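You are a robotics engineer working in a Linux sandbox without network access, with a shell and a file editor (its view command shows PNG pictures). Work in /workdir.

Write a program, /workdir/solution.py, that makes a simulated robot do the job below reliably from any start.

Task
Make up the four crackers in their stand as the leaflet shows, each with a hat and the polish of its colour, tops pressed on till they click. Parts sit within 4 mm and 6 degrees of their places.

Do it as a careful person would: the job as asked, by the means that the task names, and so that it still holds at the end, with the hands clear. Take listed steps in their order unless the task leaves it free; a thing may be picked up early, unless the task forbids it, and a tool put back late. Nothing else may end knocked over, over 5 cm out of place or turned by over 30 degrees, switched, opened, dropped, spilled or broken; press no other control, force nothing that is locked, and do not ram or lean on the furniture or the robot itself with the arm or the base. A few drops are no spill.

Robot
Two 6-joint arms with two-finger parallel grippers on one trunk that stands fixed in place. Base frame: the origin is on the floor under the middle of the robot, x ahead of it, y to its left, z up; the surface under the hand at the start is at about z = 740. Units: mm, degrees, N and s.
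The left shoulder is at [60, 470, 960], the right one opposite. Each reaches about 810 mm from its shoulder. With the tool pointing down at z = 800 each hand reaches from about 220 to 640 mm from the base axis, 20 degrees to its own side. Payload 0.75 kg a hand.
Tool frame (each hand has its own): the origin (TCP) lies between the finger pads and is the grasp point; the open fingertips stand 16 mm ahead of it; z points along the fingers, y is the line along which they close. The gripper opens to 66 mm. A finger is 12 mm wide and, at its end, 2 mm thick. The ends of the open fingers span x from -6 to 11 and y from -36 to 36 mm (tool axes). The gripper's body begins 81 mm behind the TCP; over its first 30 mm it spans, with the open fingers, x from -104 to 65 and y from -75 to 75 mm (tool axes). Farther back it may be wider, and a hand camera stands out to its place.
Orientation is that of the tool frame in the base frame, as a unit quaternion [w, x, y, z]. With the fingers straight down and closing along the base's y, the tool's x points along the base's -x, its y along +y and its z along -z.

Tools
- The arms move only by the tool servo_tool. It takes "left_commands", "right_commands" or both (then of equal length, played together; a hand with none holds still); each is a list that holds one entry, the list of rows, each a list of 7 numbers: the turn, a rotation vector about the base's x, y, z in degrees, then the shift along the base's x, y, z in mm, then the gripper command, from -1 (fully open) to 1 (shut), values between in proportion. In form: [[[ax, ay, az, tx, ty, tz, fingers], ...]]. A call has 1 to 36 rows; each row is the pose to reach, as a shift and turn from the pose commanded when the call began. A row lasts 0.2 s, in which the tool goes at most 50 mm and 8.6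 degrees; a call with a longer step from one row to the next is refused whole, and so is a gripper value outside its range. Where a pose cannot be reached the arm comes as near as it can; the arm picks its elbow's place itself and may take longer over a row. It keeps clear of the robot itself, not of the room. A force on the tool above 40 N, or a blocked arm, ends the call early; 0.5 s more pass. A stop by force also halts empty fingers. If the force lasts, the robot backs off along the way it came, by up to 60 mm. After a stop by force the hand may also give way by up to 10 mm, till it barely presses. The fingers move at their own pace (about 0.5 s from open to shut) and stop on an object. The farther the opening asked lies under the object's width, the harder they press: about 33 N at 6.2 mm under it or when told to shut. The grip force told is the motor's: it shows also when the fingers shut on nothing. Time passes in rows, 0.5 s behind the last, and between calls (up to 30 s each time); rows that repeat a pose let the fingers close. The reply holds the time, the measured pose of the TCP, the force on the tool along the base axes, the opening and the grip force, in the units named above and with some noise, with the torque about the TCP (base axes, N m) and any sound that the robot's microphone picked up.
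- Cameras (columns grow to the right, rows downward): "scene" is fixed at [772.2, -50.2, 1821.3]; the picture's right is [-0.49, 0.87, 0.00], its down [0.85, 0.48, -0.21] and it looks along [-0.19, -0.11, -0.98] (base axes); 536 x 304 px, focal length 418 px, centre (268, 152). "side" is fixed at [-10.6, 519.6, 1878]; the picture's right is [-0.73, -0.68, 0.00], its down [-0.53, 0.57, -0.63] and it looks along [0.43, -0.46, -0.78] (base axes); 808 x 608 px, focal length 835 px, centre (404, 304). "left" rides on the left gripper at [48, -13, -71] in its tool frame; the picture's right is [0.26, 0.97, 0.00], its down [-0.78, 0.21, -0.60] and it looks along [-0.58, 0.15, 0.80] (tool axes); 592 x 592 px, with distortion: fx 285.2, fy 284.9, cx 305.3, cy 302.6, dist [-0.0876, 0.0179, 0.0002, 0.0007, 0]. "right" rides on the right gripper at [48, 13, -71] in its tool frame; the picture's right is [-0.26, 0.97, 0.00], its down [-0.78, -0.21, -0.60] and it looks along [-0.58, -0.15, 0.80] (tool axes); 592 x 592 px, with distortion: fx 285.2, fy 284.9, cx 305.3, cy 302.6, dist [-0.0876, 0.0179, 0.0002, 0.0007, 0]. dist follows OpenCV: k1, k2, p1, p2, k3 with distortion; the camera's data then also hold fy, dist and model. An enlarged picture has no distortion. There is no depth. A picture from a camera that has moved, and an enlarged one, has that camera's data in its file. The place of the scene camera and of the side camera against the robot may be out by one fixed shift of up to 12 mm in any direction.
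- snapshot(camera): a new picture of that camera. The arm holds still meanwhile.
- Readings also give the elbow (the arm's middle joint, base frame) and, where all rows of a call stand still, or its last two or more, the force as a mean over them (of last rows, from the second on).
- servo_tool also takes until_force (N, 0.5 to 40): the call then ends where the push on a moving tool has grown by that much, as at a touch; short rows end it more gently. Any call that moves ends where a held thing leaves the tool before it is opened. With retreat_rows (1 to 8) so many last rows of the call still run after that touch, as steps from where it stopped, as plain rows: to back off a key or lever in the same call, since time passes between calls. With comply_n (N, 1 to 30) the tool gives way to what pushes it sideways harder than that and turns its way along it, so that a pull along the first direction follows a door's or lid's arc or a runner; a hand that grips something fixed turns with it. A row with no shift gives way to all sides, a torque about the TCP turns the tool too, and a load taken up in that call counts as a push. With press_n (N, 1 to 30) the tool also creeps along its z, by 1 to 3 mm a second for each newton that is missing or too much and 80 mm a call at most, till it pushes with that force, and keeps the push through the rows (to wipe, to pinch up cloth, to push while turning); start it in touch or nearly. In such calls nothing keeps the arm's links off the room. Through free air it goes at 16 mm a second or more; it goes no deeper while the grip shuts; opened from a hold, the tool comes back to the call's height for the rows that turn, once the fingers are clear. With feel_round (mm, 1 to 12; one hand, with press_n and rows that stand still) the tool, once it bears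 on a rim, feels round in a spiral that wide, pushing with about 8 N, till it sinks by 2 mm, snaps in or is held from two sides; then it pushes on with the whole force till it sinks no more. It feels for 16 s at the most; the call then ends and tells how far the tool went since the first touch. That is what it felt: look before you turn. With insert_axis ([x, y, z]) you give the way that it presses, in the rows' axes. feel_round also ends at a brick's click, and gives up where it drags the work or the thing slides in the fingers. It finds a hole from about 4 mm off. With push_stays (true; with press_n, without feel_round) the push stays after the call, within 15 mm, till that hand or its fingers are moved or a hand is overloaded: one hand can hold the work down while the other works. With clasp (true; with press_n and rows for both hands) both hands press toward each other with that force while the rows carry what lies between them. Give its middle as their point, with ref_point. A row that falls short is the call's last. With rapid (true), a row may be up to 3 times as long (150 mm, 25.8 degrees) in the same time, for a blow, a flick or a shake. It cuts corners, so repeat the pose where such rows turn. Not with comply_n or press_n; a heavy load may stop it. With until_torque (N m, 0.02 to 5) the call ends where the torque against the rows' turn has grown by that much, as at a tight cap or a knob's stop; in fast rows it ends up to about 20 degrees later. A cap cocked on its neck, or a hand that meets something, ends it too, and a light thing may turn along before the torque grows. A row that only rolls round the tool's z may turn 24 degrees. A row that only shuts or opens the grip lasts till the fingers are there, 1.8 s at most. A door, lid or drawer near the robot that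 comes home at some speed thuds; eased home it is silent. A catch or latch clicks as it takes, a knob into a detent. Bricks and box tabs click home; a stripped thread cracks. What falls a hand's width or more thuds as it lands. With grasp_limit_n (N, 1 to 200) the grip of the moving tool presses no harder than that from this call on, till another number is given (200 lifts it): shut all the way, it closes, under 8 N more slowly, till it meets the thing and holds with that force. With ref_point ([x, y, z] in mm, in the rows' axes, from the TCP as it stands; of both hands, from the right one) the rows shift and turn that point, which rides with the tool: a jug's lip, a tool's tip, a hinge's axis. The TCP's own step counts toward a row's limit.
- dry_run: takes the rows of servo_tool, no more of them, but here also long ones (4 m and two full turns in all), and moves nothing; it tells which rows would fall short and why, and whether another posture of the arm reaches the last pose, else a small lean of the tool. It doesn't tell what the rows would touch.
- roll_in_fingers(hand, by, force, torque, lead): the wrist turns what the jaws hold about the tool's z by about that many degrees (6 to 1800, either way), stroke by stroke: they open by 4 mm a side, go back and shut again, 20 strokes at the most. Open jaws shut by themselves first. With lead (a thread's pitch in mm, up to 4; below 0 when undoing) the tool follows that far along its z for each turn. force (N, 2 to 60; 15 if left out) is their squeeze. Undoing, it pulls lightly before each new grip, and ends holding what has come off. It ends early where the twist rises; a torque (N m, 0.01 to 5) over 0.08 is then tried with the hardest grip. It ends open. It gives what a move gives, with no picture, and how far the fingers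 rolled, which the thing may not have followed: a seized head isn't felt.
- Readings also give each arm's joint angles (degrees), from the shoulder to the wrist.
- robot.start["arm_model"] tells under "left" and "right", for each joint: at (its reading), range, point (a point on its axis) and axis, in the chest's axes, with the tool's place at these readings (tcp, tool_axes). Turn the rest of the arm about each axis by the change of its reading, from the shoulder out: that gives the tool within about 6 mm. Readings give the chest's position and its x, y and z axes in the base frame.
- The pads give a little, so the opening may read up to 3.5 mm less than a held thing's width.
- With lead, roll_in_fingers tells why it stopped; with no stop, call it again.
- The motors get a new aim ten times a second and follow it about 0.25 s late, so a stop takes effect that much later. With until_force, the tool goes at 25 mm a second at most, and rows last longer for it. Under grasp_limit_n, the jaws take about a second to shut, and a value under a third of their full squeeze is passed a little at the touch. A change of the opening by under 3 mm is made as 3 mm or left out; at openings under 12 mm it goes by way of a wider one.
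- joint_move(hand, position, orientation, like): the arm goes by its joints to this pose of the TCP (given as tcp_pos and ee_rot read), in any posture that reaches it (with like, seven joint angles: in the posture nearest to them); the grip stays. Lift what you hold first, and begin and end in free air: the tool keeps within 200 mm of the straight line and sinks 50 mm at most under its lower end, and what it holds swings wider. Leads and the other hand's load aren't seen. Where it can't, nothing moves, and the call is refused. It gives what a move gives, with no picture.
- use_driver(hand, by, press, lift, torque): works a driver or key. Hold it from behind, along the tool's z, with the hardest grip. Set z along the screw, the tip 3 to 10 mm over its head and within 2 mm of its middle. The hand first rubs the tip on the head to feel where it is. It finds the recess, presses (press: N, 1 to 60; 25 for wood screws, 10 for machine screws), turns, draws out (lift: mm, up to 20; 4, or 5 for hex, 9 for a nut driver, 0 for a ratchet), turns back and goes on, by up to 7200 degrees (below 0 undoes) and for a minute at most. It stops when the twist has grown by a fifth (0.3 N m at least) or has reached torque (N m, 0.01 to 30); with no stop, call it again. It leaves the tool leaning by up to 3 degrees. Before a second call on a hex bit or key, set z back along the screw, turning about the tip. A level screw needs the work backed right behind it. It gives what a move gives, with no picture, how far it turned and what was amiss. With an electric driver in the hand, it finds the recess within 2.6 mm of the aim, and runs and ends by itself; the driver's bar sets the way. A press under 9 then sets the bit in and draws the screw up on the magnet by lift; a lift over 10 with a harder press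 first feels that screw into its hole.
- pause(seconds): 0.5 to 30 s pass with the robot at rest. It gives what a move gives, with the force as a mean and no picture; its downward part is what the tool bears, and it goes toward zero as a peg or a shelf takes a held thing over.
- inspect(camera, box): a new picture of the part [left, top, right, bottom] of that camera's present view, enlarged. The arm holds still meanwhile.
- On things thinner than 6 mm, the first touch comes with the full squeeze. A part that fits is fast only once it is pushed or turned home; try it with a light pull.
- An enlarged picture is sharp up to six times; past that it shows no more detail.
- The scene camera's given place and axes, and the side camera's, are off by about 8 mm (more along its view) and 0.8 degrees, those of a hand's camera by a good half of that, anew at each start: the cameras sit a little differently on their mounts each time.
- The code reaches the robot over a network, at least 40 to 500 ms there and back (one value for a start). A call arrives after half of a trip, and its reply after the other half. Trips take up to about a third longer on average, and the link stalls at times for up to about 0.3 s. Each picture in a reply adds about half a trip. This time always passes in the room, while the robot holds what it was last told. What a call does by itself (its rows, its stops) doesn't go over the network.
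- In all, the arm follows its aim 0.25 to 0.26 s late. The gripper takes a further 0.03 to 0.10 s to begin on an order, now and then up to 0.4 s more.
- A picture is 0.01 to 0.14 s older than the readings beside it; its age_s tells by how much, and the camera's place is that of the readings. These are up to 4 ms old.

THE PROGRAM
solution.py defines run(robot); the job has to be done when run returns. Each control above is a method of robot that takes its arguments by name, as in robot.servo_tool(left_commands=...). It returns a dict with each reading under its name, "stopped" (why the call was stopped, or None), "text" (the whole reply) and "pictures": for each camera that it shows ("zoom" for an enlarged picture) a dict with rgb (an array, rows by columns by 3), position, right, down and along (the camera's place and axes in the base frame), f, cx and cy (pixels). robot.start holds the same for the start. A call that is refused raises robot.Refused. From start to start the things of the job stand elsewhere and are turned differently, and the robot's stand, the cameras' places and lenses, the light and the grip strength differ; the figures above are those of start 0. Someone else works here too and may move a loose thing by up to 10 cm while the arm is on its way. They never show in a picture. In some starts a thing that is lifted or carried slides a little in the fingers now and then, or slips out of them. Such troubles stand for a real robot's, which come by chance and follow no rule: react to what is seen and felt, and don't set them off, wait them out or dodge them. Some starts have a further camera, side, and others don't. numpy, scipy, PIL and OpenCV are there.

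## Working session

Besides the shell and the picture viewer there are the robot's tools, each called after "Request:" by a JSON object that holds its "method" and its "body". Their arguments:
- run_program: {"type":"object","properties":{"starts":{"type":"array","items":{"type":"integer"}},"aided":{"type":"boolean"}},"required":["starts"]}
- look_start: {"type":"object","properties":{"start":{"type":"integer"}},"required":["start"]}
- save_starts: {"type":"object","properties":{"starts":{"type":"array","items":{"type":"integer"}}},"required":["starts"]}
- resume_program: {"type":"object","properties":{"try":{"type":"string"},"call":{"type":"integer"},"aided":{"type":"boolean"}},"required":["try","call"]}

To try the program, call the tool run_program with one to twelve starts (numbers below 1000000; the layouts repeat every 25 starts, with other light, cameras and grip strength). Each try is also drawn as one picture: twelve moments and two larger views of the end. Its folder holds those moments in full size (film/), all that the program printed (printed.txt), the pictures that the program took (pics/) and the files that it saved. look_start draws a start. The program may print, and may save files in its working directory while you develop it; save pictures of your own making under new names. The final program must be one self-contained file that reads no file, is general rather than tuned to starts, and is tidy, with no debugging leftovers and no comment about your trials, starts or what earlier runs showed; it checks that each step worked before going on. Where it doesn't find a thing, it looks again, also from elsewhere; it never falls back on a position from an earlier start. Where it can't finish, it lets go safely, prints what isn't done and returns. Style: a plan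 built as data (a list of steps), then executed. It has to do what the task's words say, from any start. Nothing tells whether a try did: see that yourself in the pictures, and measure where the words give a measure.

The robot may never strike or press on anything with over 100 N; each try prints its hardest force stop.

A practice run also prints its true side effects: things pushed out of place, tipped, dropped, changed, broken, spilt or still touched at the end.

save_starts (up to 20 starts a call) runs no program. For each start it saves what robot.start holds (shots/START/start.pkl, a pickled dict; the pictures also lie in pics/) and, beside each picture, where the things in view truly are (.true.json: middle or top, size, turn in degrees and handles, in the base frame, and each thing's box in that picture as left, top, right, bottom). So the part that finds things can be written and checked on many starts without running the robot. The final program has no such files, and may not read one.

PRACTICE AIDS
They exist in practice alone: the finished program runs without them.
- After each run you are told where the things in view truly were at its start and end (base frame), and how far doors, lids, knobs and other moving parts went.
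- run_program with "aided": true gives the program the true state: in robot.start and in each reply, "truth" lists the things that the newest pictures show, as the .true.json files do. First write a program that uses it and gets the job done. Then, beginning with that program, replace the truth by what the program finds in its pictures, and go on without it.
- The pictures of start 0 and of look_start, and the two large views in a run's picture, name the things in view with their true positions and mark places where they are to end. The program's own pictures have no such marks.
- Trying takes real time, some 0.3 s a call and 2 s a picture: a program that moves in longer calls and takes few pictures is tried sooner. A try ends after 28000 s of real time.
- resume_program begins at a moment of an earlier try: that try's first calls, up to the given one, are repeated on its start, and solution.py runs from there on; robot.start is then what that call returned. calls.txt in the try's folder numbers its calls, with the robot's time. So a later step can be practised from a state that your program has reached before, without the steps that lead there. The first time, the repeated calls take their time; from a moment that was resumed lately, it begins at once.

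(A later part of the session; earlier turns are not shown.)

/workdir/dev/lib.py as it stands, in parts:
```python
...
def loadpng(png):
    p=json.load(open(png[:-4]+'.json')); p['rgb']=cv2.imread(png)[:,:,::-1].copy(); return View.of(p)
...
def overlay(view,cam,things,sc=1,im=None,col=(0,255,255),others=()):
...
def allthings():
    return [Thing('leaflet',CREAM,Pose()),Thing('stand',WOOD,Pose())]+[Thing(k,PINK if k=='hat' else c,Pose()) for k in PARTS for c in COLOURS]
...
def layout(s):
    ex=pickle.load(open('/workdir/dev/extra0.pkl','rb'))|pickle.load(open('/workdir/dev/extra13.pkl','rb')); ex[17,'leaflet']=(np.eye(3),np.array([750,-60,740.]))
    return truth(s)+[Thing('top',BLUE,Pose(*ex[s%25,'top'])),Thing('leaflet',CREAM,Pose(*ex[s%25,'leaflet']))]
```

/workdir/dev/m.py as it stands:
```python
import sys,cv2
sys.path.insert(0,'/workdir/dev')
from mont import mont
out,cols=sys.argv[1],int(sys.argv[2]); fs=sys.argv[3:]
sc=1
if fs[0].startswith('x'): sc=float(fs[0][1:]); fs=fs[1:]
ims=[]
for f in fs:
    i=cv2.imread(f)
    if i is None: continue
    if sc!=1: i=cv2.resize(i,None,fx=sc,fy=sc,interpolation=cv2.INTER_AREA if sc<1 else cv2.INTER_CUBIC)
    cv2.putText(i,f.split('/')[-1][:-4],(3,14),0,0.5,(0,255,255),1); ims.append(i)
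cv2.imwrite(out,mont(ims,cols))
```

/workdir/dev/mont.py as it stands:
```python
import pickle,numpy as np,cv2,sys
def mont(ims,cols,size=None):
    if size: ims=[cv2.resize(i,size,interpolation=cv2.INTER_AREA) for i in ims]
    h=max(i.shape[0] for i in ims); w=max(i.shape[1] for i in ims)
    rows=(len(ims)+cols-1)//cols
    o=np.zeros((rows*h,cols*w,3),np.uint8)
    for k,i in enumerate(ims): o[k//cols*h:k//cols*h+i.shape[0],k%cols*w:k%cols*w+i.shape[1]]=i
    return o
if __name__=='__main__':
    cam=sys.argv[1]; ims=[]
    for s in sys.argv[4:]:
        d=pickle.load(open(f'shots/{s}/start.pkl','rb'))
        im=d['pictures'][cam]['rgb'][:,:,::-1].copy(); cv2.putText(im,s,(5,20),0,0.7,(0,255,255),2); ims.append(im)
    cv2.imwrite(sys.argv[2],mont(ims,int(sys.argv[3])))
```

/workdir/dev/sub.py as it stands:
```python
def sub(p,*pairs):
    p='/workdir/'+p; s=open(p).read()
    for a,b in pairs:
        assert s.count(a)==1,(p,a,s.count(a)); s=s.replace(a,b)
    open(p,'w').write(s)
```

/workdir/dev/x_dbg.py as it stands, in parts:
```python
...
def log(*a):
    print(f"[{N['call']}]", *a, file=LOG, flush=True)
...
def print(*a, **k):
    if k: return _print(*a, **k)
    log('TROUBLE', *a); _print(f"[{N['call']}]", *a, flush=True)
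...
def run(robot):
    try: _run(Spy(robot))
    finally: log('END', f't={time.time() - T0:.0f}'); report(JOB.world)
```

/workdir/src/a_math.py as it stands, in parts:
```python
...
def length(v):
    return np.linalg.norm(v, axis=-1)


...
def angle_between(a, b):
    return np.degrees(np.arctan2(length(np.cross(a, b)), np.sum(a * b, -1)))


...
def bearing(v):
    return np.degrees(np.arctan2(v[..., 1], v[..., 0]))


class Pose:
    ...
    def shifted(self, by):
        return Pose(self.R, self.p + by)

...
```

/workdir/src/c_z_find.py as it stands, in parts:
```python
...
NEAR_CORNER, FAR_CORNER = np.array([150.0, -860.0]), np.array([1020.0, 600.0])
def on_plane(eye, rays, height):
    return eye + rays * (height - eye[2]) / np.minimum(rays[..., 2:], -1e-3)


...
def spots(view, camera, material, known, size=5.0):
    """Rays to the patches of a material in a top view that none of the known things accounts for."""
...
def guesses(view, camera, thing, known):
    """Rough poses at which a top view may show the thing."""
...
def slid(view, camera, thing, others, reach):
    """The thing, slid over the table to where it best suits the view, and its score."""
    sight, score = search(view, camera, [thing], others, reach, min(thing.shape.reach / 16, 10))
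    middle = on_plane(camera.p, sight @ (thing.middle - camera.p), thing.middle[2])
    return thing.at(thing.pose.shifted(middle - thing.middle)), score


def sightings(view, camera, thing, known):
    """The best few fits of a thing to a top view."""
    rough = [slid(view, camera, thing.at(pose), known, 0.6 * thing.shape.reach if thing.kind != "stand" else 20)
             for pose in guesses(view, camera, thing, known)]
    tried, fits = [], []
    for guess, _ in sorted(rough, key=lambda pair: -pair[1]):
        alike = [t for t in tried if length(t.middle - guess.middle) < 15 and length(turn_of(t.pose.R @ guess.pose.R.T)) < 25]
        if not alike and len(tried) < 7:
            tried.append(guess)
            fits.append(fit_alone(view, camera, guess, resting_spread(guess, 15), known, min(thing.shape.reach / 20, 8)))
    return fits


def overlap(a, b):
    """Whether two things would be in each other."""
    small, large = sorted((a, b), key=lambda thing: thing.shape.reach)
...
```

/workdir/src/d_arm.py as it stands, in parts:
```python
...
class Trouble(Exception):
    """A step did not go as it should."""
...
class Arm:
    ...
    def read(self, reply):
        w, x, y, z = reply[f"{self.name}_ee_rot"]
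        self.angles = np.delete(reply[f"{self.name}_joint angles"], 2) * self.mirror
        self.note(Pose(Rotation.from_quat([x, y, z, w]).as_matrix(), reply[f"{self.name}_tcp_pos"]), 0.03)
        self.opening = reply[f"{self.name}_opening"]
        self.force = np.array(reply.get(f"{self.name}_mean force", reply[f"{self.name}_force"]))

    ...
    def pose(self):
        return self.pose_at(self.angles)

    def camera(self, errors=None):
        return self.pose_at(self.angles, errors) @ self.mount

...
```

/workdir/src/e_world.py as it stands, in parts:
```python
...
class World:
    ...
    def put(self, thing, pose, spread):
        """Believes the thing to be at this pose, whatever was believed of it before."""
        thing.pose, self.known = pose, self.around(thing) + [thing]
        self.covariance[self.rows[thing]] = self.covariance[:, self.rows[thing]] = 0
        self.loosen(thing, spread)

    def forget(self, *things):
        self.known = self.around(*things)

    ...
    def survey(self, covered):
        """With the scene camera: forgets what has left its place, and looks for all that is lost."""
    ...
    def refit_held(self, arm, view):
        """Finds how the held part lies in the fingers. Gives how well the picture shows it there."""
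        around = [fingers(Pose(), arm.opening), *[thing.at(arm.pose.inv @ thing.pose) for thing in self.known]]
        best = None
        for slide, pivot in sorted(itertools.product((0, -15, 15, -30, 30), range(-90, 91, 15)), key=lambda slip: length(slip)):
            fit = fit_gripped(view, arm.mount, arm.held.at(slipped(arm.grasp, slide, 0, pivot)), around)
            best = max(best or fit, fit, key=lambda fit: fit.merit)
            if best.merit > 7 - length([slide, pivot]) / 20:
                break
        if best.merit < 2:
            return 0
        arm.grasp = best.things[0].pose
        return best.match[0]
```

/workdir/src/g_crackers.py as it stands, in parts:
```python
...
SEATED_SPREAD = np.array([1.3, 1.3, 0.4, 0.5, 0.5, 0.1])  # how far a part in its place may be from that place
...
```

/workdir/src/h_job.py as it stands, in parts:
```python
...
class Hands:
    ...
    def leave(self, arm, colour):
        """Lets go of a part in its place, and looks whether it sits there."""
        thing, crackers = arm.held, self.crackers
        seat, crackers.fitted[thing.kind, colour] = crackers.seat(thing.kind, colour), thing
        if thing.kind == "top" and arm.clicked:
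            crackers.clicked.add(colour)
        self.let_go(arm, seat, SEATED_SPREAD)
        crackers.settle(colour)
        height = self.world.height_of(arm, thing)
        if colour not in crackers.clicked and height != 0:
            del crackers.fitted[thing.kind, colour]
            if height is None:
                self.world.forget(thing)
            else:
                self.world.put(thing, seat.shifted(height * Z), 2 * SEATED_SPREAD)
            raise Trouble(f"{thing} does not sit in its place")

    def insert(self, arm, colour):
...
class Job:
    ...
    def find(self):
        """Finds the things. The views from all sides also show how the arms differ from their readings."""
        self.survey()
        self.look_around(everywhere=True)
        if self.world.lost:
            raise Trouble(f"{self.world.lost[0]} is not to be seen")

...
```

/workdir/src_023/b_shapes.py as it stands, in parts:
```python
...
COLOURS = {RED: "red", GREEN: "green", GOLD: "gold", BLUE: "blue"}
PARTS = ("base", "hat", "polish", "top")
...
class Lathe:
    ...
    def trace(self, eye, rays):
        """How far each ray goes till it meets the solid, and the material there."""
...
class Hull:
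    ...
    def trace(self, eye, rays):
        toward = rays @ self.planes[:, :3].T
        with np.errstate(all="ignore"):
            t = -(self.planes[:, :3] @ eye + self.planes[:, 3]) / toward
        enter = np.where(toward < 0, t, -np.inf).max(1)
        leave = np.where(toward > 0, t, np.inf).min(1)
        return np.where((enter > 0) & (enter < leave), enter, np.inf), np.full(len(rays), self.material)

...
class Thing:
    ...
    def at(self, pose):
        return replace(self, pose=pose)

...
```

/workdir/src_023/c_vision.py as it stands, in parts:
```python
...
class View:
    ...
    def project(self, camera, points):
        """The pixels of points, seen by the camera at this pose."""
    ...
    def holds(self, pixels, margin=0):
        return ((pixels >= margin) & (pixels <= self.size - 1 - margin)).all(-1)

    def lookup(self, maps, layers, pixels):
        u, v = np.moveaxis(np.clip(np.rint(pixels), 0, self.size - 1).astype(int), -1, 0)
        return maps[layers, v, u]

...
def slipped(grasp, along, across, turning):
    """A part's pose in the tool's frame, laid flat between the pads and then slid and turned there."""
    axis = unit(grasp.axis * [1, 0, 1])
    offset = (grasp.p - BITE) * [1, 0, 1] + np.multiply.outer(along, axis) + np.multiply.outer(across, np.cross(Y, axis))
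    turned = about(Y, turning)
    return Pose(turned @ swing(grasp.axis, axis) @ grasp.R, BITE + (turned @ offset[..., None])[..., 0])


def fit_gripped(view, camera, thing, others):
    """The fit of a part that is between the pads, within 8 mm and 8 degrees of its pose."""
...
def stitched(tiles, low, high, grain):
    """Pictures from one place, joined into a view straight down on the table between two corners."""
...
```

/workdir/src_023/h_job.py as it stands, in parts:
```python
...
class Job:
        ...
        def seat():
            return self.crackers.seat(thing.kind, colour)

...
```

```bash
cd /workdir && PYTHONPATH=dev python - <<'E'
from sub import sub
sub('src/e_world.py',
("""        best = None
        for slide, pivot in sorted(itertools.product((0, -15, 15, -30, 30), range(-90, 91, 15)), key=lambda slip: length(slip)):
            fit = fit_gripped(view, arm.mount, arm.held.at(slipped(arm.grasp, slide, 0, pivot)), around)
            best = max(best or fit, fit, key=lambda fit: fit.merit)
            if best.merit > 7 - length([slide, pivot]) / 20:
                break
        if best.merit < 2:
            return 0
""","""        fits = []
        for slide, pivot in sorted(itertools.product((0, -15, 15, -30, 30), range(-90, 91, 15)), key=length):
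            fits.append(fit_gripped(view, arm.mount, arm.held.at(slipped(arm.grasp, slide, 0, pivot)), around))
            best = max(fits, key=lambda fit: fit.merit)
            if best.merit > 7 - length([slide, pivot]) / 20:
                break
        if fits[0].seen[0] < 150 and (best.seen[0] < 150 or best.merit < 4):
            return 1  # it is hidden in its host
        if best.merit < 2:
            return 0
"""))
sub('src/h_job.py',
("""        if colour not in crackers.clicked and height != 0:
            del crackers.fitted[thing.kind, colour]
            if height is None:
                self.world.forget(thing)
            else:
                self.world.put(thing, seat.shifted(height * Z), 2 * SEATED_SPREAD)
            raise Trouble(f"{thing} does not sit in its place")
""","""        if height == 0 or colour in crackers.clicked:
            return
        if height is None:
            raise Trouble(f"{thing} does not show in its place")
        del crackers.fitted[thing.kind, colour]
        self.world.put(thing, seat.shifted(height * Z), 2 * SEATED_SPREAD)
        raise Trouble(f"{thing} sits {height:.0f} mm too high")
"""))
E
dev/build.sh dev/x_dbg.py
cat > dev/ov.sh <<'E'
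#!/bin/bash
# overview of runs: troubles, wiggles, re-entries
for r in "$@"; do echo "== $r: takes $(grep -c '\] take' $r/log.txt) enters $(grep -c '\] enter' $r/log.txt) wiggles $(grep -c 'wiggle' $r/log.txt) clicks $(grep CLICK $r/log.txt | awk '{print $1}' | tr -d '[]' | awk 'NR==1||$1>p+8{n++}{p=$1}END{print n}') $(grep '\] END' $r/log.txt)"
grep -E "^\[[0-9]+\] (TROUBLE|survey.*lost \['|seated.* (None|[1-9]))" $r/log.txt | cut -c1-150; done
E
chmod +x dev/ov.sh; dev/ov.sh runs/024*
```

```text
== runs/024_start0: takes 22 enters 16 wiggles 2 clicks 4 [541] END t=1351
[444] TROUBLE fit the top of the green cracker: the right arm was stopped: stopped in row 6 (right hand): the held thing left the tool; the commanded 
== runs/024_start3: takes 22 enters 20 wiggles 6 clicks 4 [642] END t=1453
[324] TROUBLE fit the polish of the gold cracker: gold polish is not where it was
[364] TROUBLE fit the polish of the gold cracker: gold polish is not where it was
[431] TROUBLE fit the polish of the blue cracker: the right arm cannot go straight to where it should
[475] TROUBLE fit the polish of the blue cracker: blue polish is not where it was
```

Request:
{"method": "run_program", "body": {"starts": [101,107,109,117]}}

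```text
start 101: the program ran to its end; ended at 979 s after 498 calls; force stops 0; side effects: none; picture: runs/025_start101/film.png
truly, at the start (base frame, mm): cracker stand middle [572.0, -173.0, 757.0], turned -89.0 degrees; red cracker base middle [525.0, -443.0, 791.0], turned -22.0 degrees; rolled paper hat middle [375.0, -12.0, 764.0], turned -98.0 degrees; red nail polish middle [294.0, -154.0, 773.0], turned 152.0 degrees; green cracker base middle [688.0, -77.0, 791.0], turned -6.0 degrees; rolled paper hat middle [315.0, 128.0, 764.0], turned -111.0 degrees; green nail polish middle [443.0, 43.0, 773.0], turned -134.0 degrees; gold cracker base middle [411.0, -385.0, 791.0], turned -136.0 degrees; rolled paper hat middle [461.0, -52.0, 764.0], turned -104.0 degrees; gold nail polish middle [446.0, -240.0, 773.0], turned -163.0 degrees; blue cracker base middle [409.0, 192.0, 791.0], turned 95.0 degrees; rolled paper hat middle [447.0, -540.0, 764.0], turned 42.0 degrees; blue nail polish middle [455.0, -153.0, 773.0], turned -143.0 degrees; red cracker top middle [667.0, 84.0, 764.0], turned 128.0 degrees; green cracker top middle [269.0, -243.0, 764.0], turned 175.0 degrees; gold cracker top middle [540.0, 118.0, 764.0], turned 131.0 degrees
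truly, at the end (base frame, mm): cracker stand middle [571.0, -173.0, 757.0], turned -89.0 degrees; red cracker base middle [577.0, -53.0, 799.0], turned -50.0 degrees; rolled paper hat middle [579.0, -214.0, 838.0], turned -132.0 degrees; red nail polish middle [576.0, -55.0, 847.0], turned 89.0 degrees; green cracker base middle [579.0, -133.0, 799.0], turned 23.0 degrees; rolled paper hat middle [580.0, -293.0, 838.0], turned 161.0 degrees; green nail polish middle [577.0, -135.0, 847.0], turned -153.0 degrees; gold cracker base middle [580.0, -213.0, 799.0], turned -172.0 degrees; rolled paper hat middle [577.0, -54.0, 838.0], turned -66.0 degrees; gold nail polish middle [578.0, -214.0, 847.0], turned 168.0 degrees; blue cracker base middle [581.0, -294.0, 799.0], turned 100.0 degrees; blue nail polish middle [580.0, -293.0, 847.0], turned 169.0 degrees; red cracker top middle [577.0, -53.0, 895.0], turned -50.0 degrees; green cracker top middle [579.0, -133.0, 895.0], turned 175.0 degrees; gold cracker top middle [580.0, -213.0, 895.0], turned 4.0 degrees; blue cracker top middle [581.0, -294.0, 895.0], turned 149.0 degrees

start 107: the program ran to its end; ended at 983 s after 503 calls; force stops 0; side effects: none; picture: runs/025_start107/film.png
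truly, at the start (base frame, mm): cracker stand middle [598.0, -176.0, 757.0], turned -64.0 degrees; red cracker base middle [297.0, -482.0, 791.0], turned -90.0 degrees; rolled paper hat middle [471.0, 129.0, 764.0], turned -158.0 degrees; red nail polish middle [369.0, -357.0, 773.0], turned -107.0 degrees; green cracker base middle [387.0, 51.0, 791.0], turned -137.0 degrees; rolled paper hat middle [569.0, 69.0, 764.0], turned 121.0 degrees; green nail polish middle [395.0, -183.0, 773.0], turned -7.0 degrees; gold cracker base middle [309.0, -133.0, 791.0], turned -127.0 degrees; rolled paper hat middle [645.0, -402.0, 764.0], turned 0.0 degrees; gold nail polish middle [342.0, -60.0, 773.0], turned -79.0 degrees; blue cracker base middle [625.0, 233.0, 791.0], turned 80.0 degrees; rolled paper hat middle [418.0, -255.0, 764.0], turned 141.0 degrees; blue nail polish middle [468.0, -393.0, 773.0], turned 106.0 degrees; red cracker top middle [684.0, 109.0, 764.0], turned 46.0 degrees; green cracker top middle [562.0, -602.0, 764.0], turned -42.0 degrees; gold cracker top middle [522.0, 283.0, 764.0], turned 58.0 degrees
truly, at the end (base frame, mm): cracker stand middle [598.0, -176.0, 757.0], turned -64.0 degrees; red cracker base middle [553.0, -64.0, 799.0], turned -155.0 degrees; rolled paper hat middle [587.0, -137.0, 838.0], turned 136.0 degrees; red nail polish middle [553.0, -65.0, 847.0], turned -172.0 degrees; green cracker base middle [588.0, -137.0, 799.0], turned -92.0 degrees; rolled paper hat middle [622.0, -210.0, 838.0], turned 58.0 degrees; green nail polish middle [586.0, -138.0, 847.0], turned -72.0 degrees; gold cracker base middle [622.0, -210.0, 799.0], turned -97.0 degrees; rolled paper hat middle [554.0, -64.0, 838.0], turned -28.0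 degrees; gold nail polish middle [621.0, -210.0, 847.0], turned -95.0 degrees; blue cracker base middle [657.0, -281.0, 799.0], turned 18.0 degrees; rolled paper hat middle [656.0, -281.0, 838.0], turned 75.0 degrees; blue nail polish middle [655.0, -281.0, 847.0], turned 41.0 degrees; red cracker top middle [553.0, -64.0, 895.0], turned 171.0 degrees; green cracker top middle [588.0, -137.0, 895.0], turned -141.0 degrees; gold cracker top middle [622.0, -210.0, 895.0], turned -64.0 degrees

start 109: the program ran to its end; ended at 965 s after 590 calls; force stops 0; side effects: none; picture: runs/025_start109/film.png
truly, at the start (base frame, mm): cracker stand middle [555.0, -121.0, 757.0], turned -93.0 degrees; red cracker base middle [679.0, -331.0, 791.0], turned -74.0 degrees; rolled paper hat middle [436.0, 120.0, 764.0], turned -32.0 degrees; red nail polish middle [318.0, 132.0, 773.0], turned -116.0 degrees; green cracker base middle [399.0, -75.0, 791.0], turned 118.0 degrees; rolled paper hat middle [704.0, 211.0, 764.0], turned 24.0 degrees; green nail polish middle [611.0, -322.0, 773.0], turned 106.0 degrees; gold cracker base middle [287.0, -49.0, 791.0], turned 148.0 degrees; rolled paper hat middle [308.0, -157.0, 764.0], turned -39.0 degrees; gold nail polish middle [291.0, -222.0, 773.0], turned -170.0 degrees; blue cracker base middle [665.0, -66.0, 791.0], turned -109.0 degrees; rolled paper hat middle [519.0, -373.0, 764.0], turned -27.0 degrees; blue nail polish middle [373.0, -228.0, 773.0], turned 137.0 degrees; red cracker top middle [668.0, 117.0, 764.0], turned 22.0 degrees; green cracker top middle [686.0, -214.0, 764.0], turned -48.0 degrees; gold cracker top middle [530.0, 235.0, 764.0], turned 2.0 degrees
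truly, at the end (base frame, mm): cracker stand middle [556.0, -122.0, 757.0], turned -92.0 degrees; red cracker base middle [568.0, -2.0, 799.0], turned -94.0 degrees; rolled paper hat middle [561.0, -163.0, 838.0], turned -113.0 degrees; red nail polish middle [568.0, -1.0, 847.0], turned -109.0 degrees; green cracker base middle [564.0, -82.0, 799.0], turned 48.0 degrees; rolled paper hat middle [559.0, -241.0, 838.0], turned -49.0 degrees; green nail polish middle [564.0, -81.0, 847.0], turned 73.0 degrees; gold cracker base middle [561.0, -162.0, 799.0], turned 170.0 degrees; rolled paper hat middle [568.0, -1.0, 838.0], turned 16.0 degrees; gold nail polish middle [561.0, -164.0, 847.0], turned 107.0 degrees; blue cracker base middle [558.0, -241.0, 799.0], turned 170.0 degrees; rolled paper hat middle [563.0, -82.0, 838.0], turned -86.0 degrees; blue nail polish middle [558.0, -241.0, 847.0], turned -142.0 degrees; red cracker top middle [568.0, -2.0, 895.0], turned -167.0 degrees; green cracker top middle [564.0, -82.0, 895.0], turned -154.0 degrees; gold cracker top middle [561.0, -162.0, 895.0], turned 145.0 degrees
[233] fit the hat of the blue cracker: the hat is not where it was
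[294] fit the hat of the blue cracker: the hat sticks on its way in

start 117: the program crashed; ended at 78 s after 28 calls; force stops 0; side effects: none; picture: runs/025_start117/film.png
truly, at the start (base frame, mm): cracker stand middle [562.0, -50.0, 757.0], turned -90.0 degrees; red cracker base middle [346.0, -237.0, 791.0], turned -103.0 degrees; rolled paper hat middle [537.0, 299.0, 764.0], turned -134.0 degrees; red nail polish middle [482.0, 92.0, 773.0], turned 42.0 degrees; green cracker base middle [743.0, 151.0, 791.0], turned 93.0 degrees; rolled paper hat middle [415.0, 347.0, 764.0], turned 111.0 degrees; green nail polish middle [460.0, -139.0, 773.0], turned 52.0 degrees; gold cracker base middle [659.0, -200.0, 791.0], turned 130.0 degrees; rolled paper hat middle [360.0, -332.0, 764.0], turned -21.0 degrees; gold nail polish middle [692.0, -279.0, 773.0], turned 157.0 degrees; blue cracker base middle [411.0, 16.0, 791.0], turned -19.0 degrees; rolled paper hat middle [588.0, -418.0, 764.0], turned -25.0 degrees; blue nail polish middle [425.0, -234.0, 773.0], turned 144.0 degrees; red cracker top middle [642.0, 209.0, 764.0], turned -75.0 degrees; green cracker top middle [610.0, -290.0, 764.0], turned 53.0 degrees; gold cracker top middle [396.0, 169.0, 764.0], turned 16.0 degrees
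truly, at the end (base frame, mm): cracker stand middle [562.0, -50.0, 757.0], turned -90.0 degrees; red cracker base middle [346.0, -237.0, 791.0], turned -103.0 degrees; rolled paper hat middle [537.0, 299.0, 764.0], turned -134.0 degrees; red nail polish middle [482.0, 92.0, 773.0], turned 42.0 degrees; green cracker base middle [743.0, 151.0, 791.0], turned 93.0 degrees; rolled paper hat middle [415.0, 347.0, 764.0], turned 111.0 degrees; green nail polish middle [460.0, -139.0, 773.0], turned 52.0 degrees; gold cracker base middle [659.0, -200.0, 791.0], turned 130.0 degrees; rolled paper hat middle [360.0, -332.0, 764.0], turned -21.0 degrees; gold nail polish middle [692.0, -279.0, 773.0], turned 157.0 degrees; blue cracker base middle [411.0, 16.0, 791.0], turned -19.0 degrees; rolled paper hat middle [588.0, -418.0, 764.0], turned -25.0 degrees; blue nail polish middle [425.0, -234.0, 773.0], turned 144.0 degrees; red cracker top middle [642.0, 209.0, 764.0], turned -75.0 degrees; green cracker top middle [610.0, -290.0, 764.0], turned 53.0 degrees; gold cracker top middle [396.0, 169.0, 764.0], turned 16.0 degrees
[27] find: green top is not to be seen
Traceback (most recent call last):
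  File "solution.py", line 1898, in run
    try: _run(Spy(robot))
         ~~~~^^^^^^^^^^^^
  File "solution.py", line 1762, in run
    job.attempt(Step("find"))
    ~~~~~~~~~~~^^^^^^^^^^^^^^
  File "solution.py", line 1651, in attempt
    self.recover()
    ~~~~~~~~~~~~^^
  File "solution.py", line 1842, in g
    log(f"{name} {text(*a)} t={time.time() - T0:.0f}"); return f(self, *a, **k)
                                                               ~^^^^^^^^^^^^^^^
  File "solution.py", line 1662, in recover
    self.hands.withdraw(arm)
    ~~~~~~~~~~~~~~~~~~~^^^^^
  File "solution.py", line 1627, in withdraw
    arm.rest()
    ~~~~~~~~^^
  File "solution.py", line 854, in rest
    self.step(np.zeros(6))
    ~~~~~~~~~^^^^^^^^^^^^^
  File "solution.py", line 1824, in step
    a, e = self.angles, self.pose(self.grasp.p); want = self.pose_at(a + change)(self.grasp.p); _step(self, change)
                                  ^^^^^^^^^^^^
AttributeError: 'NoneType' object has no attribute 'p'
```

```bash
cd /workdir; dev/ov.sh runs/025*; cut -c1-200 runs/025_start117/log.txt | head -60; ls runs/025_start117 runs/025_start117/pics | head -80
```

```text
== runs/025_start101: takes 20 enters 16 wiggles 4 clicks 4 [498] END t=1253
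== runs/025_start107: takes 20 enters 16 wiggles 1 clicks 4 [503] END t=1225
== runs/025_start109: takes 23 enters 17 wiggles 4 clicks 4 [590] END t=1261
[233] TROUBLE fit the hat of the blue cracker: the hat is not where it was
[294] TROUBLE fit the hat of the blue cracker: the hat sticks on its way in
== runs/025_start117: takes 0 enters 0 wiggles 0 clicks  [28] END t=102
[10] survey 16s lost ['green top', 'blue top']
[27] TROUBLE find: green top is not to be seen
[0]    route l 0.1s [ 50. -45. 120.   0.  65.   0.]
[1]    route r 0.1s [-50. -45. 120.   0.  65.   0.]
[10] survey 16s lost ['green top', 'blue top']
[10]    route l 0.2s [-40.  -5. 100.   0.  85.  -0.]
[12]    look l 2.3s jump [-10.6  -0.4   2.8] 
[12]    route l 0.2s [-63.   8.  90. -10.  86. -27.]
[14]    look l 2.3s jump [ 3.6 -5.6 -2.3] 
[14]    route l 0.2s [-45.  33.  50.  14. 100.  27.]
[16]    look l 2.7s jump [ 0.8 -0.5 -0.5] 
[16]    route l 0.2s [ -1.  10.  84.  -8.  89. -16.]
[18]    look l 0.5s jump [1.  1.8 0.5] 
[18]    route l 0.2s [ 50. -45. 120.   0.  65.   0.]
[19]    route r 0.2s [ 40.  -5. 100.  -0.  85.   0.]
[21]    look r 2.3s jump [-2.8  0.2 -0.9] blt:27
[21]    route r 0.2s [ 75.   5.  92. -11.  84. -24.]
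[23]    look r 0.7s jump [ 4.6  0.2 -1.2] 
[23]    route r 0.2s [35. 31. 54. 13. 96. 30.]
[25]    look r 1.5s jump [ 1.7 -0.3  0.3] blt:13
[25]    route r 0.2s [  9.   9.  85.  -9.  87. -11.]
[27]    look r 1.3s jump [-0.3 -1.4  0. ] blt:4
[27] TROUBLE find: green top is not to be seen
[27] recover  t=100
[28] END t=102
[28]    the leaflet [ 810.5 -131.8  868.3] ax [ 0.1 -0.2]
[28]    the stand [ 561.7 -130.1  756.8] ax [0.1 0. ]
[28]    red top [642.7 210.7 763.4] ax [ 14.4 -55.5]
[28]    blue base [410.   16.8 791. ] ax [-0. -0.]
[28]    red base [ 344.1 -237.3  791.1] ax [-0.  0.]
[28]    gold base [ 658.  -200.7  791. ] ax [-0.  0.]
[28]    gold top [395.4 170.9 763.5] ax [55.2 15.3]
[28]    green base [743.9 151.  791. ] ax [-0. -0.]
[28]    the hat [414.8 349.7 764. ] ax [ 0. -0.]
[28]    the hat [537.6 300.5 764. ] ax [-0. -0.]
[28]    the hat [ 586.  -418.8  764. ] ax [-0. -0.]
[28]    the hat [ 358.3 -332.3  764. ] ax [-0.  0.]
[28]    gold polish [ 690.7 -279.8  773. ] ax [-0. -0.]
[28]    blue polish [ 423.8 -234.4  773. ] ax [-0.  0.]
[28]    red polish [481.6  92.8 773. ] ax [-0.  0.]
[28]    green polish [ 459.  -138.6  772.9] ax [-0.  0.]
[28]    blue top [ 556.6 -347.3  763.4] ax [ 55.  -16.2]
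[28]    left errors [ 0.4 -0.1 -0.4 -2.  -2.   0.4 -8.6  4.5  0.5  0.   0.2  0.  -0.4  1.1 -0.2 -0.1 -0.1  0.1] mountq 0.9513888888888888 more [-1.1 -0.2  1.2  0.8 -0.7 -1. ] [ 0.4 -1.2 -0.3 -0.4 -0.2
[28]    right errors [ 0.2 -0.1  0.6 -0.8 -0.2 -4.  -0.6  0.9  1.3 -0.2 -0.1 -0.  -0.2  0.2 -0.3  0.   0.  -0.2] mountq 0.9930555555555556 more [ 0.2  0.6  0.2 -0.4  0.1  0.3] [-0.2 -0.6  0.2 -0.8 -0.
runs/025_start117:
L0012.jpg
L0012.pkl
L0014.jpg
L0014.pkl
L0016.jpg
L0016.pkl
L0018.jpg
L0018.pkl
L0021.jpg
L0021.pkl
L0023.jpg
L0023.pkl
L0025.jpg
L0025.pkl
L0027.jpg
L0027.pkl
calls.txt
film
film.png
log.txt
pics
printed.txt
solution.py

runs/025_start117/pics:
000_left.json
000_left.png
000_right.json
000_right.png
000_scene.json
000_scene.png
000_side.json
000_side.png
004_zoom.json
004_zoom.png
005_zoom.json
005_zoom.png
006_zoom.json
006_zoom.png
008_zoom.json
008_zoom.png
009_zoom.json
009_zoom.png
010_zoom.json
010_zoom.png
011_zoom.json
011_zoom.png
012_zoom.json
012_zoom.png
015_left.json
015_left.png
017_left.json
017_left.png
021_left.json
021_left.png
024_left.json
024_left.png
028_right.json
028_right.png
031_right.json
031_right.png
034_right.json
034_right.png
036_right.json
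036_right.png
```

```bash
cd /workdir && cat dev/find2.py; cat > dev/find3.py <<'E'
# find3.py run... : rebuild the first top view of a run and run find on it
exec(open('/workdir/dev/lib.py').read())
def topview(run,first=0):
    fs=sorted(glob.glob(f'runs/{run}/pics/*_zoom.png')); no=[int(os.path.basename(f).split('_')[0]) for f in fs]
    groups=np.split(np.arange(len(fs)),np.flatnonzero(np.diff(no)>4)+1)
    return stitched([loadpng(fs[i]) for i in groups[first]],NEAR_CORNER,FAR_CORNER,1.3)
if __name__=='__main__':
    v=topview(sys.argv[1],int(sys.argv[2]) if len(sys.argv)>2 else 0); T=allthings(); f=find(v,v.pose,T,[])
    K=[t.at(p) for t,p in f.items()]
    print('lost',[str(t) for t in T if t not in f])
    cv2.imwrite('/tmp/a.png',overlay(v,v.pose,K,1.2))
E
python dev/find3.py 025_start117; python dev/m.py /tmp/b.png 3 x0.78 runs/025_start117/L0021.jpg runs/025_start117/L0025.jpg runs/025_start117/L0027.jpg
```

```text
exec(open('/workdir/dev/lib.py').read())
# detection on the plain start pictures (low resolution, arms in the way); also collects blue tops + leaflets
extra={}
for s in map(int,sys.argv[1:]):
    d=start(s); T=truth(s)
    for cam in('scene','side'):
        if cam not in d['pictures']: continue
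        v=View.of(d['pictures'][cam]); vis=[t for t in T if v.holds(v.project(v.pose,t.middle))]
        R,sc=search(v,v.pose,vis,[],60,4); c=Pose(R.T@v.pose.R,v.pose.p)
        cov=np.diag(np.r_[8,8,8,.8,.8,.8,np.tile([.3,.3,.1,.05,.05,.4],len(vis))]**2)
        f=Fit(v,v.pose,vis,cov,grain=4,start=c); v.pose=f.camera
        w=stitched([v],NEAR_CORNER,FAR_CORNER,1.5); want=[Thing('top',BLUE,Pose()),Thing('leaflet',CREAM,Pose())]
        fd=find(w,w.pose,[t for t in want if (s%25,t.kind) not in extra],T)
        for t,p in fd.items(): extra[s%25,t.kind]=(p.R,p.p); print(s,cam,t,t.at(p).middle.round(),bearing(p.axis if t.kind=='top' else p.R[:,0]).round(),flush=True)
pickle.dump(extra,open(f'/workdir/dev/extra{sys.argv[1]}.pkl','wb'))
lost ['green top', 'blue top']
```

View /tmp/a.png

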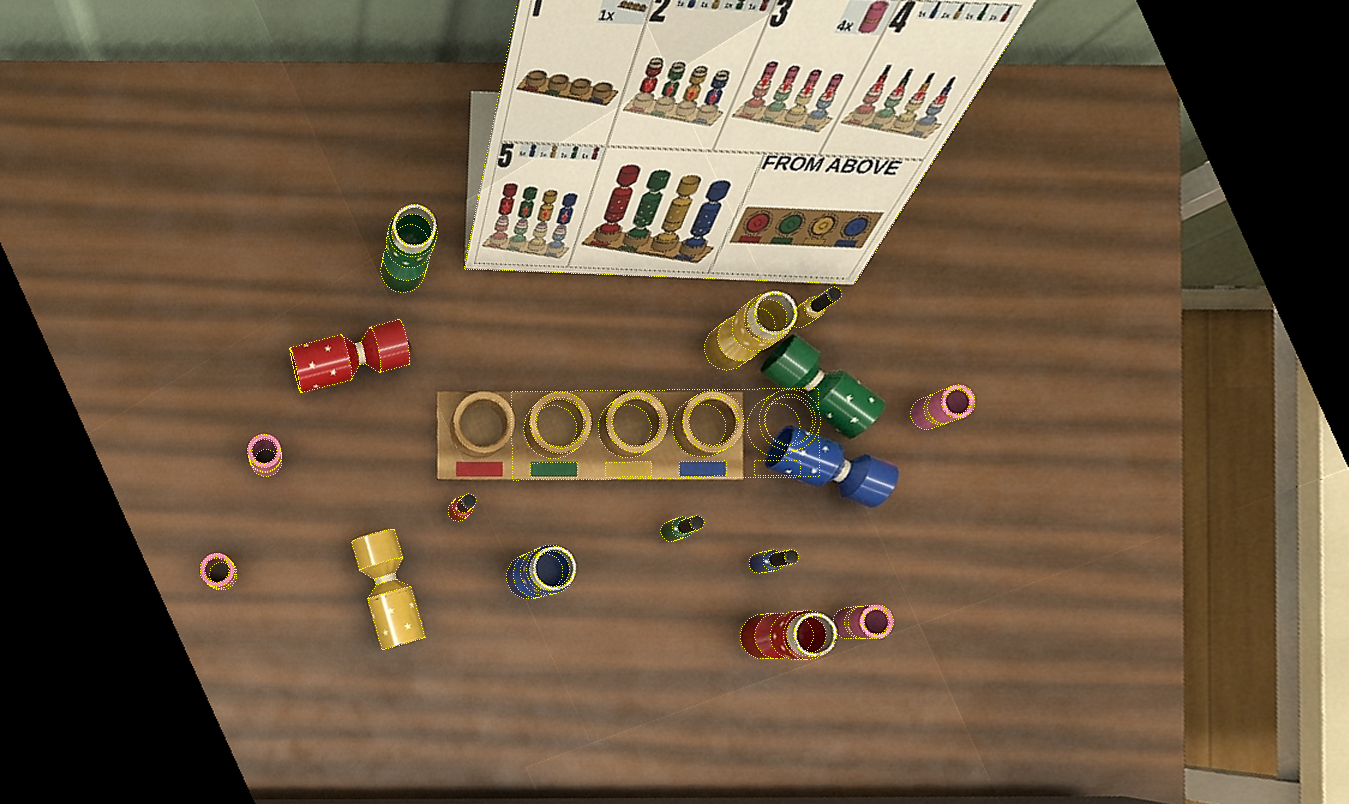

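View /tmp/b.png

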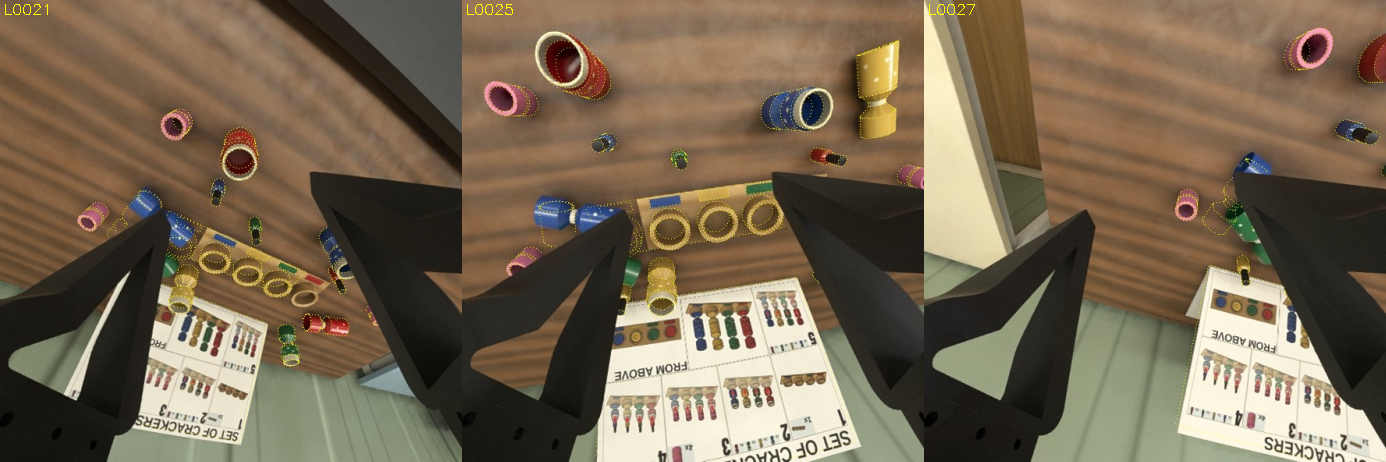

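```bash
cd /workdir && cat > /tmp/t.py <<'E'
__name__='x'
exec(open('/workdir/dev/find3.py').read())
v=topview('025_start117'); T=allthings(); f=find(v,v.pose,T[:1],[]); known=[t.at(p) for t,p in f.items()]
st=T[1]
for c in COLOURS: print(COLOURS[c], on_plane(v.pose.p,spots(v,v.pose,c,known),748)[:,:2].round().tolist())
rough=[(slid(v,v.pose,st.at(p),known,20),p) for p in guesses(v,v.pose,st,known)]
for (g,s),p in sorted(rough,key=lambda x:-x[0][1])[:12]: print(round(s,3),g.pose.p.round(),bearing(g.pose.R[:,0]).round(),p.p.round())
for fit in sightings(v,v.pose,st,known): print(fit.things[0].pose.p.round(),bearing(fit.things[0].pose.R[:,0]).round(),fit.overall,fit.seen,fit.match)
E
python /tmp/t.py; for r in runs/0*; do n=$(ls $r/pics/*_zoom.png 2>/dev/null | wc -l); [ $n -gt 3 ] && echo -n "$r:$n "; done
```

```text
red [[332.0, -274.0], [655.0, 181.0], [635.0, 258.0], [640.0, 232.0], [340.0, -227.0], [627.0, 191.0], [609.0, 252.0], [318.0, -234.0], [615.0, 227.0], [510.0, 88.0], [464.0, 105.0], [350.0, -307.0], [585.0, -408.0], [533.0, 314.0]]
green [[769.0, 152.0], [582.0, -287.0], [566.0, -307.0], [723.0, 168.0], [634.0, -265.0], [600.0, -309.0], [612.0, -245.0], [577.0, -339.0], [510.0, -5.0], [443.0, -130.0]]
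gold [[421.0, 181.0], [675.0, -232.0], [372.0, 167.0], [660.0, -191.0], [638.0, -202.0], [639.0, -172.0], [510.0, -89.0], [336.0, 152.0], [416.0, 208.0], [363.0, 194.0], [327.0, 183.0], [674.0, -268.0], [531.0, -189.0], [515.0, 118.0]]
blue [[492.0, -325.0], [513.0, -263.0], [542.0, -255.0], [535.0, -277.0], [403.0, -1.0], [526.0, -298.0], [385.0, 35.0], [510.0, -161.0], [408.0, -220.0]]
0.409 [548. -45. 740.] -90.0 [548. -45. 740.]
0.409 [548. -45. 740.] -90.0 [548. -45. 740.]
0.409 [548. -42. 740.] -90.0 [548. -32. 740.]
0.409 [548. -42. 740.] -90.0 [548. -32. 740.]
0.409 [548. -42. 740.] -90.0 [548. -32. 740.]
0.403 [548. -49. 740.] -90.0 [548. -49. 740.]
0.27 [ 561. -123.  740.] -80.0 [ 561. -143.  740.]
0.268 [ 566. -127.  740.] -87.0 [ 566. -148.  740.]
0.268 [ 673. -213.  740.] -21.0 [ 663. -224.  740.]
0.176 [ 633. -190.  740.] 12.0 [ 644. -200.  740.]
0.156 [468. -67. 740.] 32.0 [457. -77. 740.]
0.145 [ 578. -223.  740.] 86.0 [ 599. -223.  740.]
[548. -42. 740.] -90.0 0.5429649353027344 [1115] [0.46]
[ 548. -117.  740.] -89.0 0.5749838352203369 [1110] [0.51]
[ 674. -208.  740.] -18.0 0.27139902114868164 [728] [0.13]
[ 641. -190.  740.] 8.0 0.22107107937335968 [826] [0.04]
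[467. -73. 740.] 34.0 0.172006756067276 [1077] [0.06]
[ 571. -214.  740.] 90.0 0.21192552149295807 [1078] [0.08]
[ 530. -133.  740.] -54.0 0.23580650985240936 [1107] [0.09]
runs/004_start0:16 runs/008_start2:8 runs/011_start1:6 runs/011_start10:12 runs/015_start0:9 runs/015_start3:9 runs/019_start0:9 runs/019_start3:9 runs/020_start0:27 runs/020_start3:18 runs/022_start0:9 runs/022_start3:9 runs/023_start0:81 runs/023_start3:288 runs/024_start0:27 runs/024_start3:54 runs/025_start101:18 runs/025_start107:18 runs/025_start109:32 runs/025_start117:8 
```

```bash
cd /workdir && PYTHONPATH=dev python - <<'E'
from sub import sub
sub('src/c_z_find.py',
('''def sightings(view, camera, thing, known):
    """The best few fits of a thing to a top view."""
''','''def colouring(view, camera, thing, others):
    """How well the picture's colours suit a thing's surfaces, 0 to 1, each material counting alike."""
    corners = view.project(camera, thing.pose(np.vstack([solid.corners for solid in thing.shape.solids])))
    pixels = np.stack(np.meshgrid(*np.linspace(corners.min(0), corners.max(0), 70).T), -1).reshape(-1, 2)
    rays = view.rays(camera, pixels)
    far, seen = trace([thing], camera.p, rays)
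    shows = (far < trace(others, camera.p, rays)[0]) & view.holds(pixels)
    like = view.lookup(view.likeness, seen, pixels)
    return np.mean([like[shows & (seen == material)].mean() for material in set(seen[shows])] or 0)


def sightings(view, camera, thing, known):
    """The best few fits of a thing to a top view."""
'''))
E
cat > dev/find4.py <<'E'
__name__='x'
exec(open('/workdir/dev/find3.py').read())
_s=sightings; ALL=[]
def sightings(view,camera,thing,known):
    fits=_s(view,camera,thing,known)
    for f in fits: f.col=colouring(view,camera,f.things[0],known)
    ALL.extend(fits); return fits
for run in sys.argv[1:]:
    ALL.clear(); L=layout(int(run.split('start')[1])); v=topview(run); T=allthings(); t0=time.time(); f=find(v,v.pose,T,[])
    K=[t.at(p) for t,p in f.items()]
    shift=np.median([min((k.middle-t.middle for t in L if (t.kind,t.colour)==(k.kind,k.colour)),key=length) for k in K],0)
    def right(k): return any((t.kind,t.colour)==(k.kind,k.colour) and length(k.middle-shift-t.middle)<(16 if k.kind!='leaflet' else 90) and angle_between(k.pose.axis,t.pose.axis)<15 for t in L)
    s=f"{run} {time.time()-t0:.0f}s lost {[str(t) for t in T if t not in f]} wrong {[str(k) for k in K if not right(k)]}"
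    for kind in ('leaflet','stand',*PARTS):
        g=[x for x in ALL if x.things[0].kind==kind and any(x.things[0].pose is k.pose for k in K) and right(x.things[0])]; b=[x for x in ALL if x.things[0].kind==kind and not right(x.things[0])]
        b=max(b,key=lambda x:x.overall,default=None)
        s+=f"\n    {kind[:3]} ok {min([x.overall for x in g] or [0]):.2f} m{min([x.match[0] for x in g] or [0]):.2f} c{min([x.col for x in g] or [0]):.2f}"+(f" bad {b.overall:.2f} m{b.match[0]:.2f} c{b.col:.2f}" if b else '')
    print(s.replace('\n    ',' | '),flush=True)
E
OMP_NUM_THREADS=1 python dev/find4.py 008_start2 011_start1 011_start10 024_start0 024_start3 > /tmp/f1.txt 2>&1 & OMP_NUM_THREADS=1 python dev/find4.py 025_start101 025_start107 025_start109 025_start117 > /tmp/f2.txt 2>&1; wait; cat /tmp/f1.txt /tmp/f2.txt
```

```text
008_start2 10s lost ['the leaflet', 'red base', 'green base', 'gold base', 'blue base', 'the hat', 'green top', 'blue top'] wrong ['gold polish', 'blue polish', 'green polish'] | lea ok 0.00 m0.00 c0.00 bad 0.27 m0.24 c0.25 | sta ok 0.83 m0.85 c0.78 bad 0.18 m0.12 c0.06 | bas ok 0.00 m0.00 c0.00 bad 0.75 m0.52 c0.55 | hat ok 0.50 m0.59 c0.24 bad 0.35 m0.26 c0.18 | pol ok 0.70 m0.59 c0.44 bad 0.63 m0.42 c0.27 | top ok 0.52 m0.27 c0.70 bad 0.63 m0.40 c0.42
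011_start1 15s lost [] wrong [] | lea ok 0.92 m0.87 c0.79 bad 0.75 m0.65 c0.46 | sta ok 0.78 m0.78 c0.82 bad 0.14 m0.05 c0.22 | bas ok 0.77 m0.66 c0.86 bad 0.77 m0.43 c0.55 | hat ok 0.83 m0.77 c0.42 bad 0.46 m0.34 c0.28 | pol ok 0.77 m0.61 c0.40 bad 0.41 m0.14 c0.18 | top ok 0.94 m0.62 c0.89 bad 0.68 m0.41 c0.46
011_start10 14s lost ['blue base'] wrong [] | lea ok 0.70 m0.72 c0.85 bad 0.26 m0.15 c0.10 | sta ok 0.54 m0.72 c0.67 bad 0.09 m0.02 c0.27 | bas ok 0.63 m0.72 c0.62 bad 0.75 m0.52 c0.57 | hat ok 0.75 m0.75 c0.38 bad 0.38 m0.24 c0.25 | pol ok 0.54 m0.49 c0.29 bad 0.58 m0.42 c0.50 | top ok 0.89 m0.58 c0.86 bad 0.67 m0.41 c0.74
024_start0 13s lost [] wrong [] | lea ok 0.52 m0.42 c0.75 bad 0.13 m0.04 c0.23 | sta ok 0.49 m0.69 c0.74 bad 0.09 m0.05 c0.19 | bas ok 0.49 m0.51 c0.71 bad 0.78 m0.54 c0.57 | hat ok 0.70 m0.63 c0.33 bad 0.34 m0.21 c0.26 | pol ok 0.63 m0.56 c0.30 bad 0.47 m0.26 c0.67 | top ok 0.88 m0.63 c0.78 bad 0.69 m0.45 c0.49
024_start3 14s lost [] wrong [] | lea ok 0.73 m0.85 c0.82 bad 0.33 m0.05 c0.98 | sta ok 0.80 m0.78 c0.83 bad 0.20 m0.08 c0.25 | bas ok 0.80 m0.73 c0.78 bad 0.79 m0.54 c0.56 | hat ok 0.82 m0.78 c0.39 bad 0.50 m0.34 c0.28 | pol ok 0.73 m0.64 c0.46 bad 0.37 m0.10 c0.20 | top ok 0.95 m0.70 c0.92 bad 0.68 m0.41 c0.43
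025_start101 12s lost [] wrong [] | lea ok 0.94 m0.95 c0.78 bad 0.61 m0.57 c0.53 | sta ok 0.84 m0.83 c0.81 bad 0.28 m0.13 c0.29 | bas ok 0.71 m0.65 c0.67 bad 0.67 m0.42 c0.58 | hat ok 0.77 m0.68 c0.32 bad 0.39 m0.21 c0.21 | pol ok 0.63 m0.58 c0.26 bad 0.46 m0.38 c0.18 | top ok 0.88 m0.63 c0.83 bad 0.64 m0.68 c0.41
025_start107 14s lost [] wrong [] | lea ok 0.91 m0.95 c0.84 bad 0.30 m0.09 c0.80 | sta ok 0.56 m0.69 c0.76 bad 0.10 m0.05 c0.08 | bas ok 0.65 m0.63 c0.71 bad 0.65 m0.37 c0.52 | hat ok 0.75 m0.69 c0.41 bad 0.44 m0.25 c0.26 | pol ok 0.62 m0.62 c0.24 bad 0.45 m0.30 c0.97 | top ok 0.88 m0.70 c0.78 bad 0.63 m0.44 c0.57
025_start109 13s lost [] wrong [] | lea ok 0.79 m0.85 c0.77 bad 0.28 m0.01 c0.75 | sta ok 0.87 m0.80 c0.83 bad 0.33 m0.15 c0.12 | bas ok 0.70 m0.66 c0.76 bad 0.78 m0.52 c0.60 | hat ok 0.82 m0.73 c0.38 bad 0.42 m0.29 c0.24 | pol ok 0.75 m0.60 c0.51 bad 0.40 m0.22 c0.40 | top ok 0.89 m0.56 c0.89 bad 0.70 m0.43 c0.47
025_start117 15s lost ['green top', 'blue top'] wrong ['the stand'] | lea ok 0.94 m0.96 c0.78 bad 0.50 m0.11 c0.99 | sta ok 0.00 m0.00 c0.00 bad 0.57 m0.51 c0.26 | bas ok 0.76 m0.68 c0.75 bad 0.67 m0.39 c0.69 | hat ok 0.71 m0.65 c0.28 bad 0.44 m0.22 c0.24 | pol ok 0.66 m0.62 c0.38 bad 0.68 m0.39 c0.64 | top ok 0.92 m0.70 c0.82 bad 0.72 m0.39 c0.56
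```

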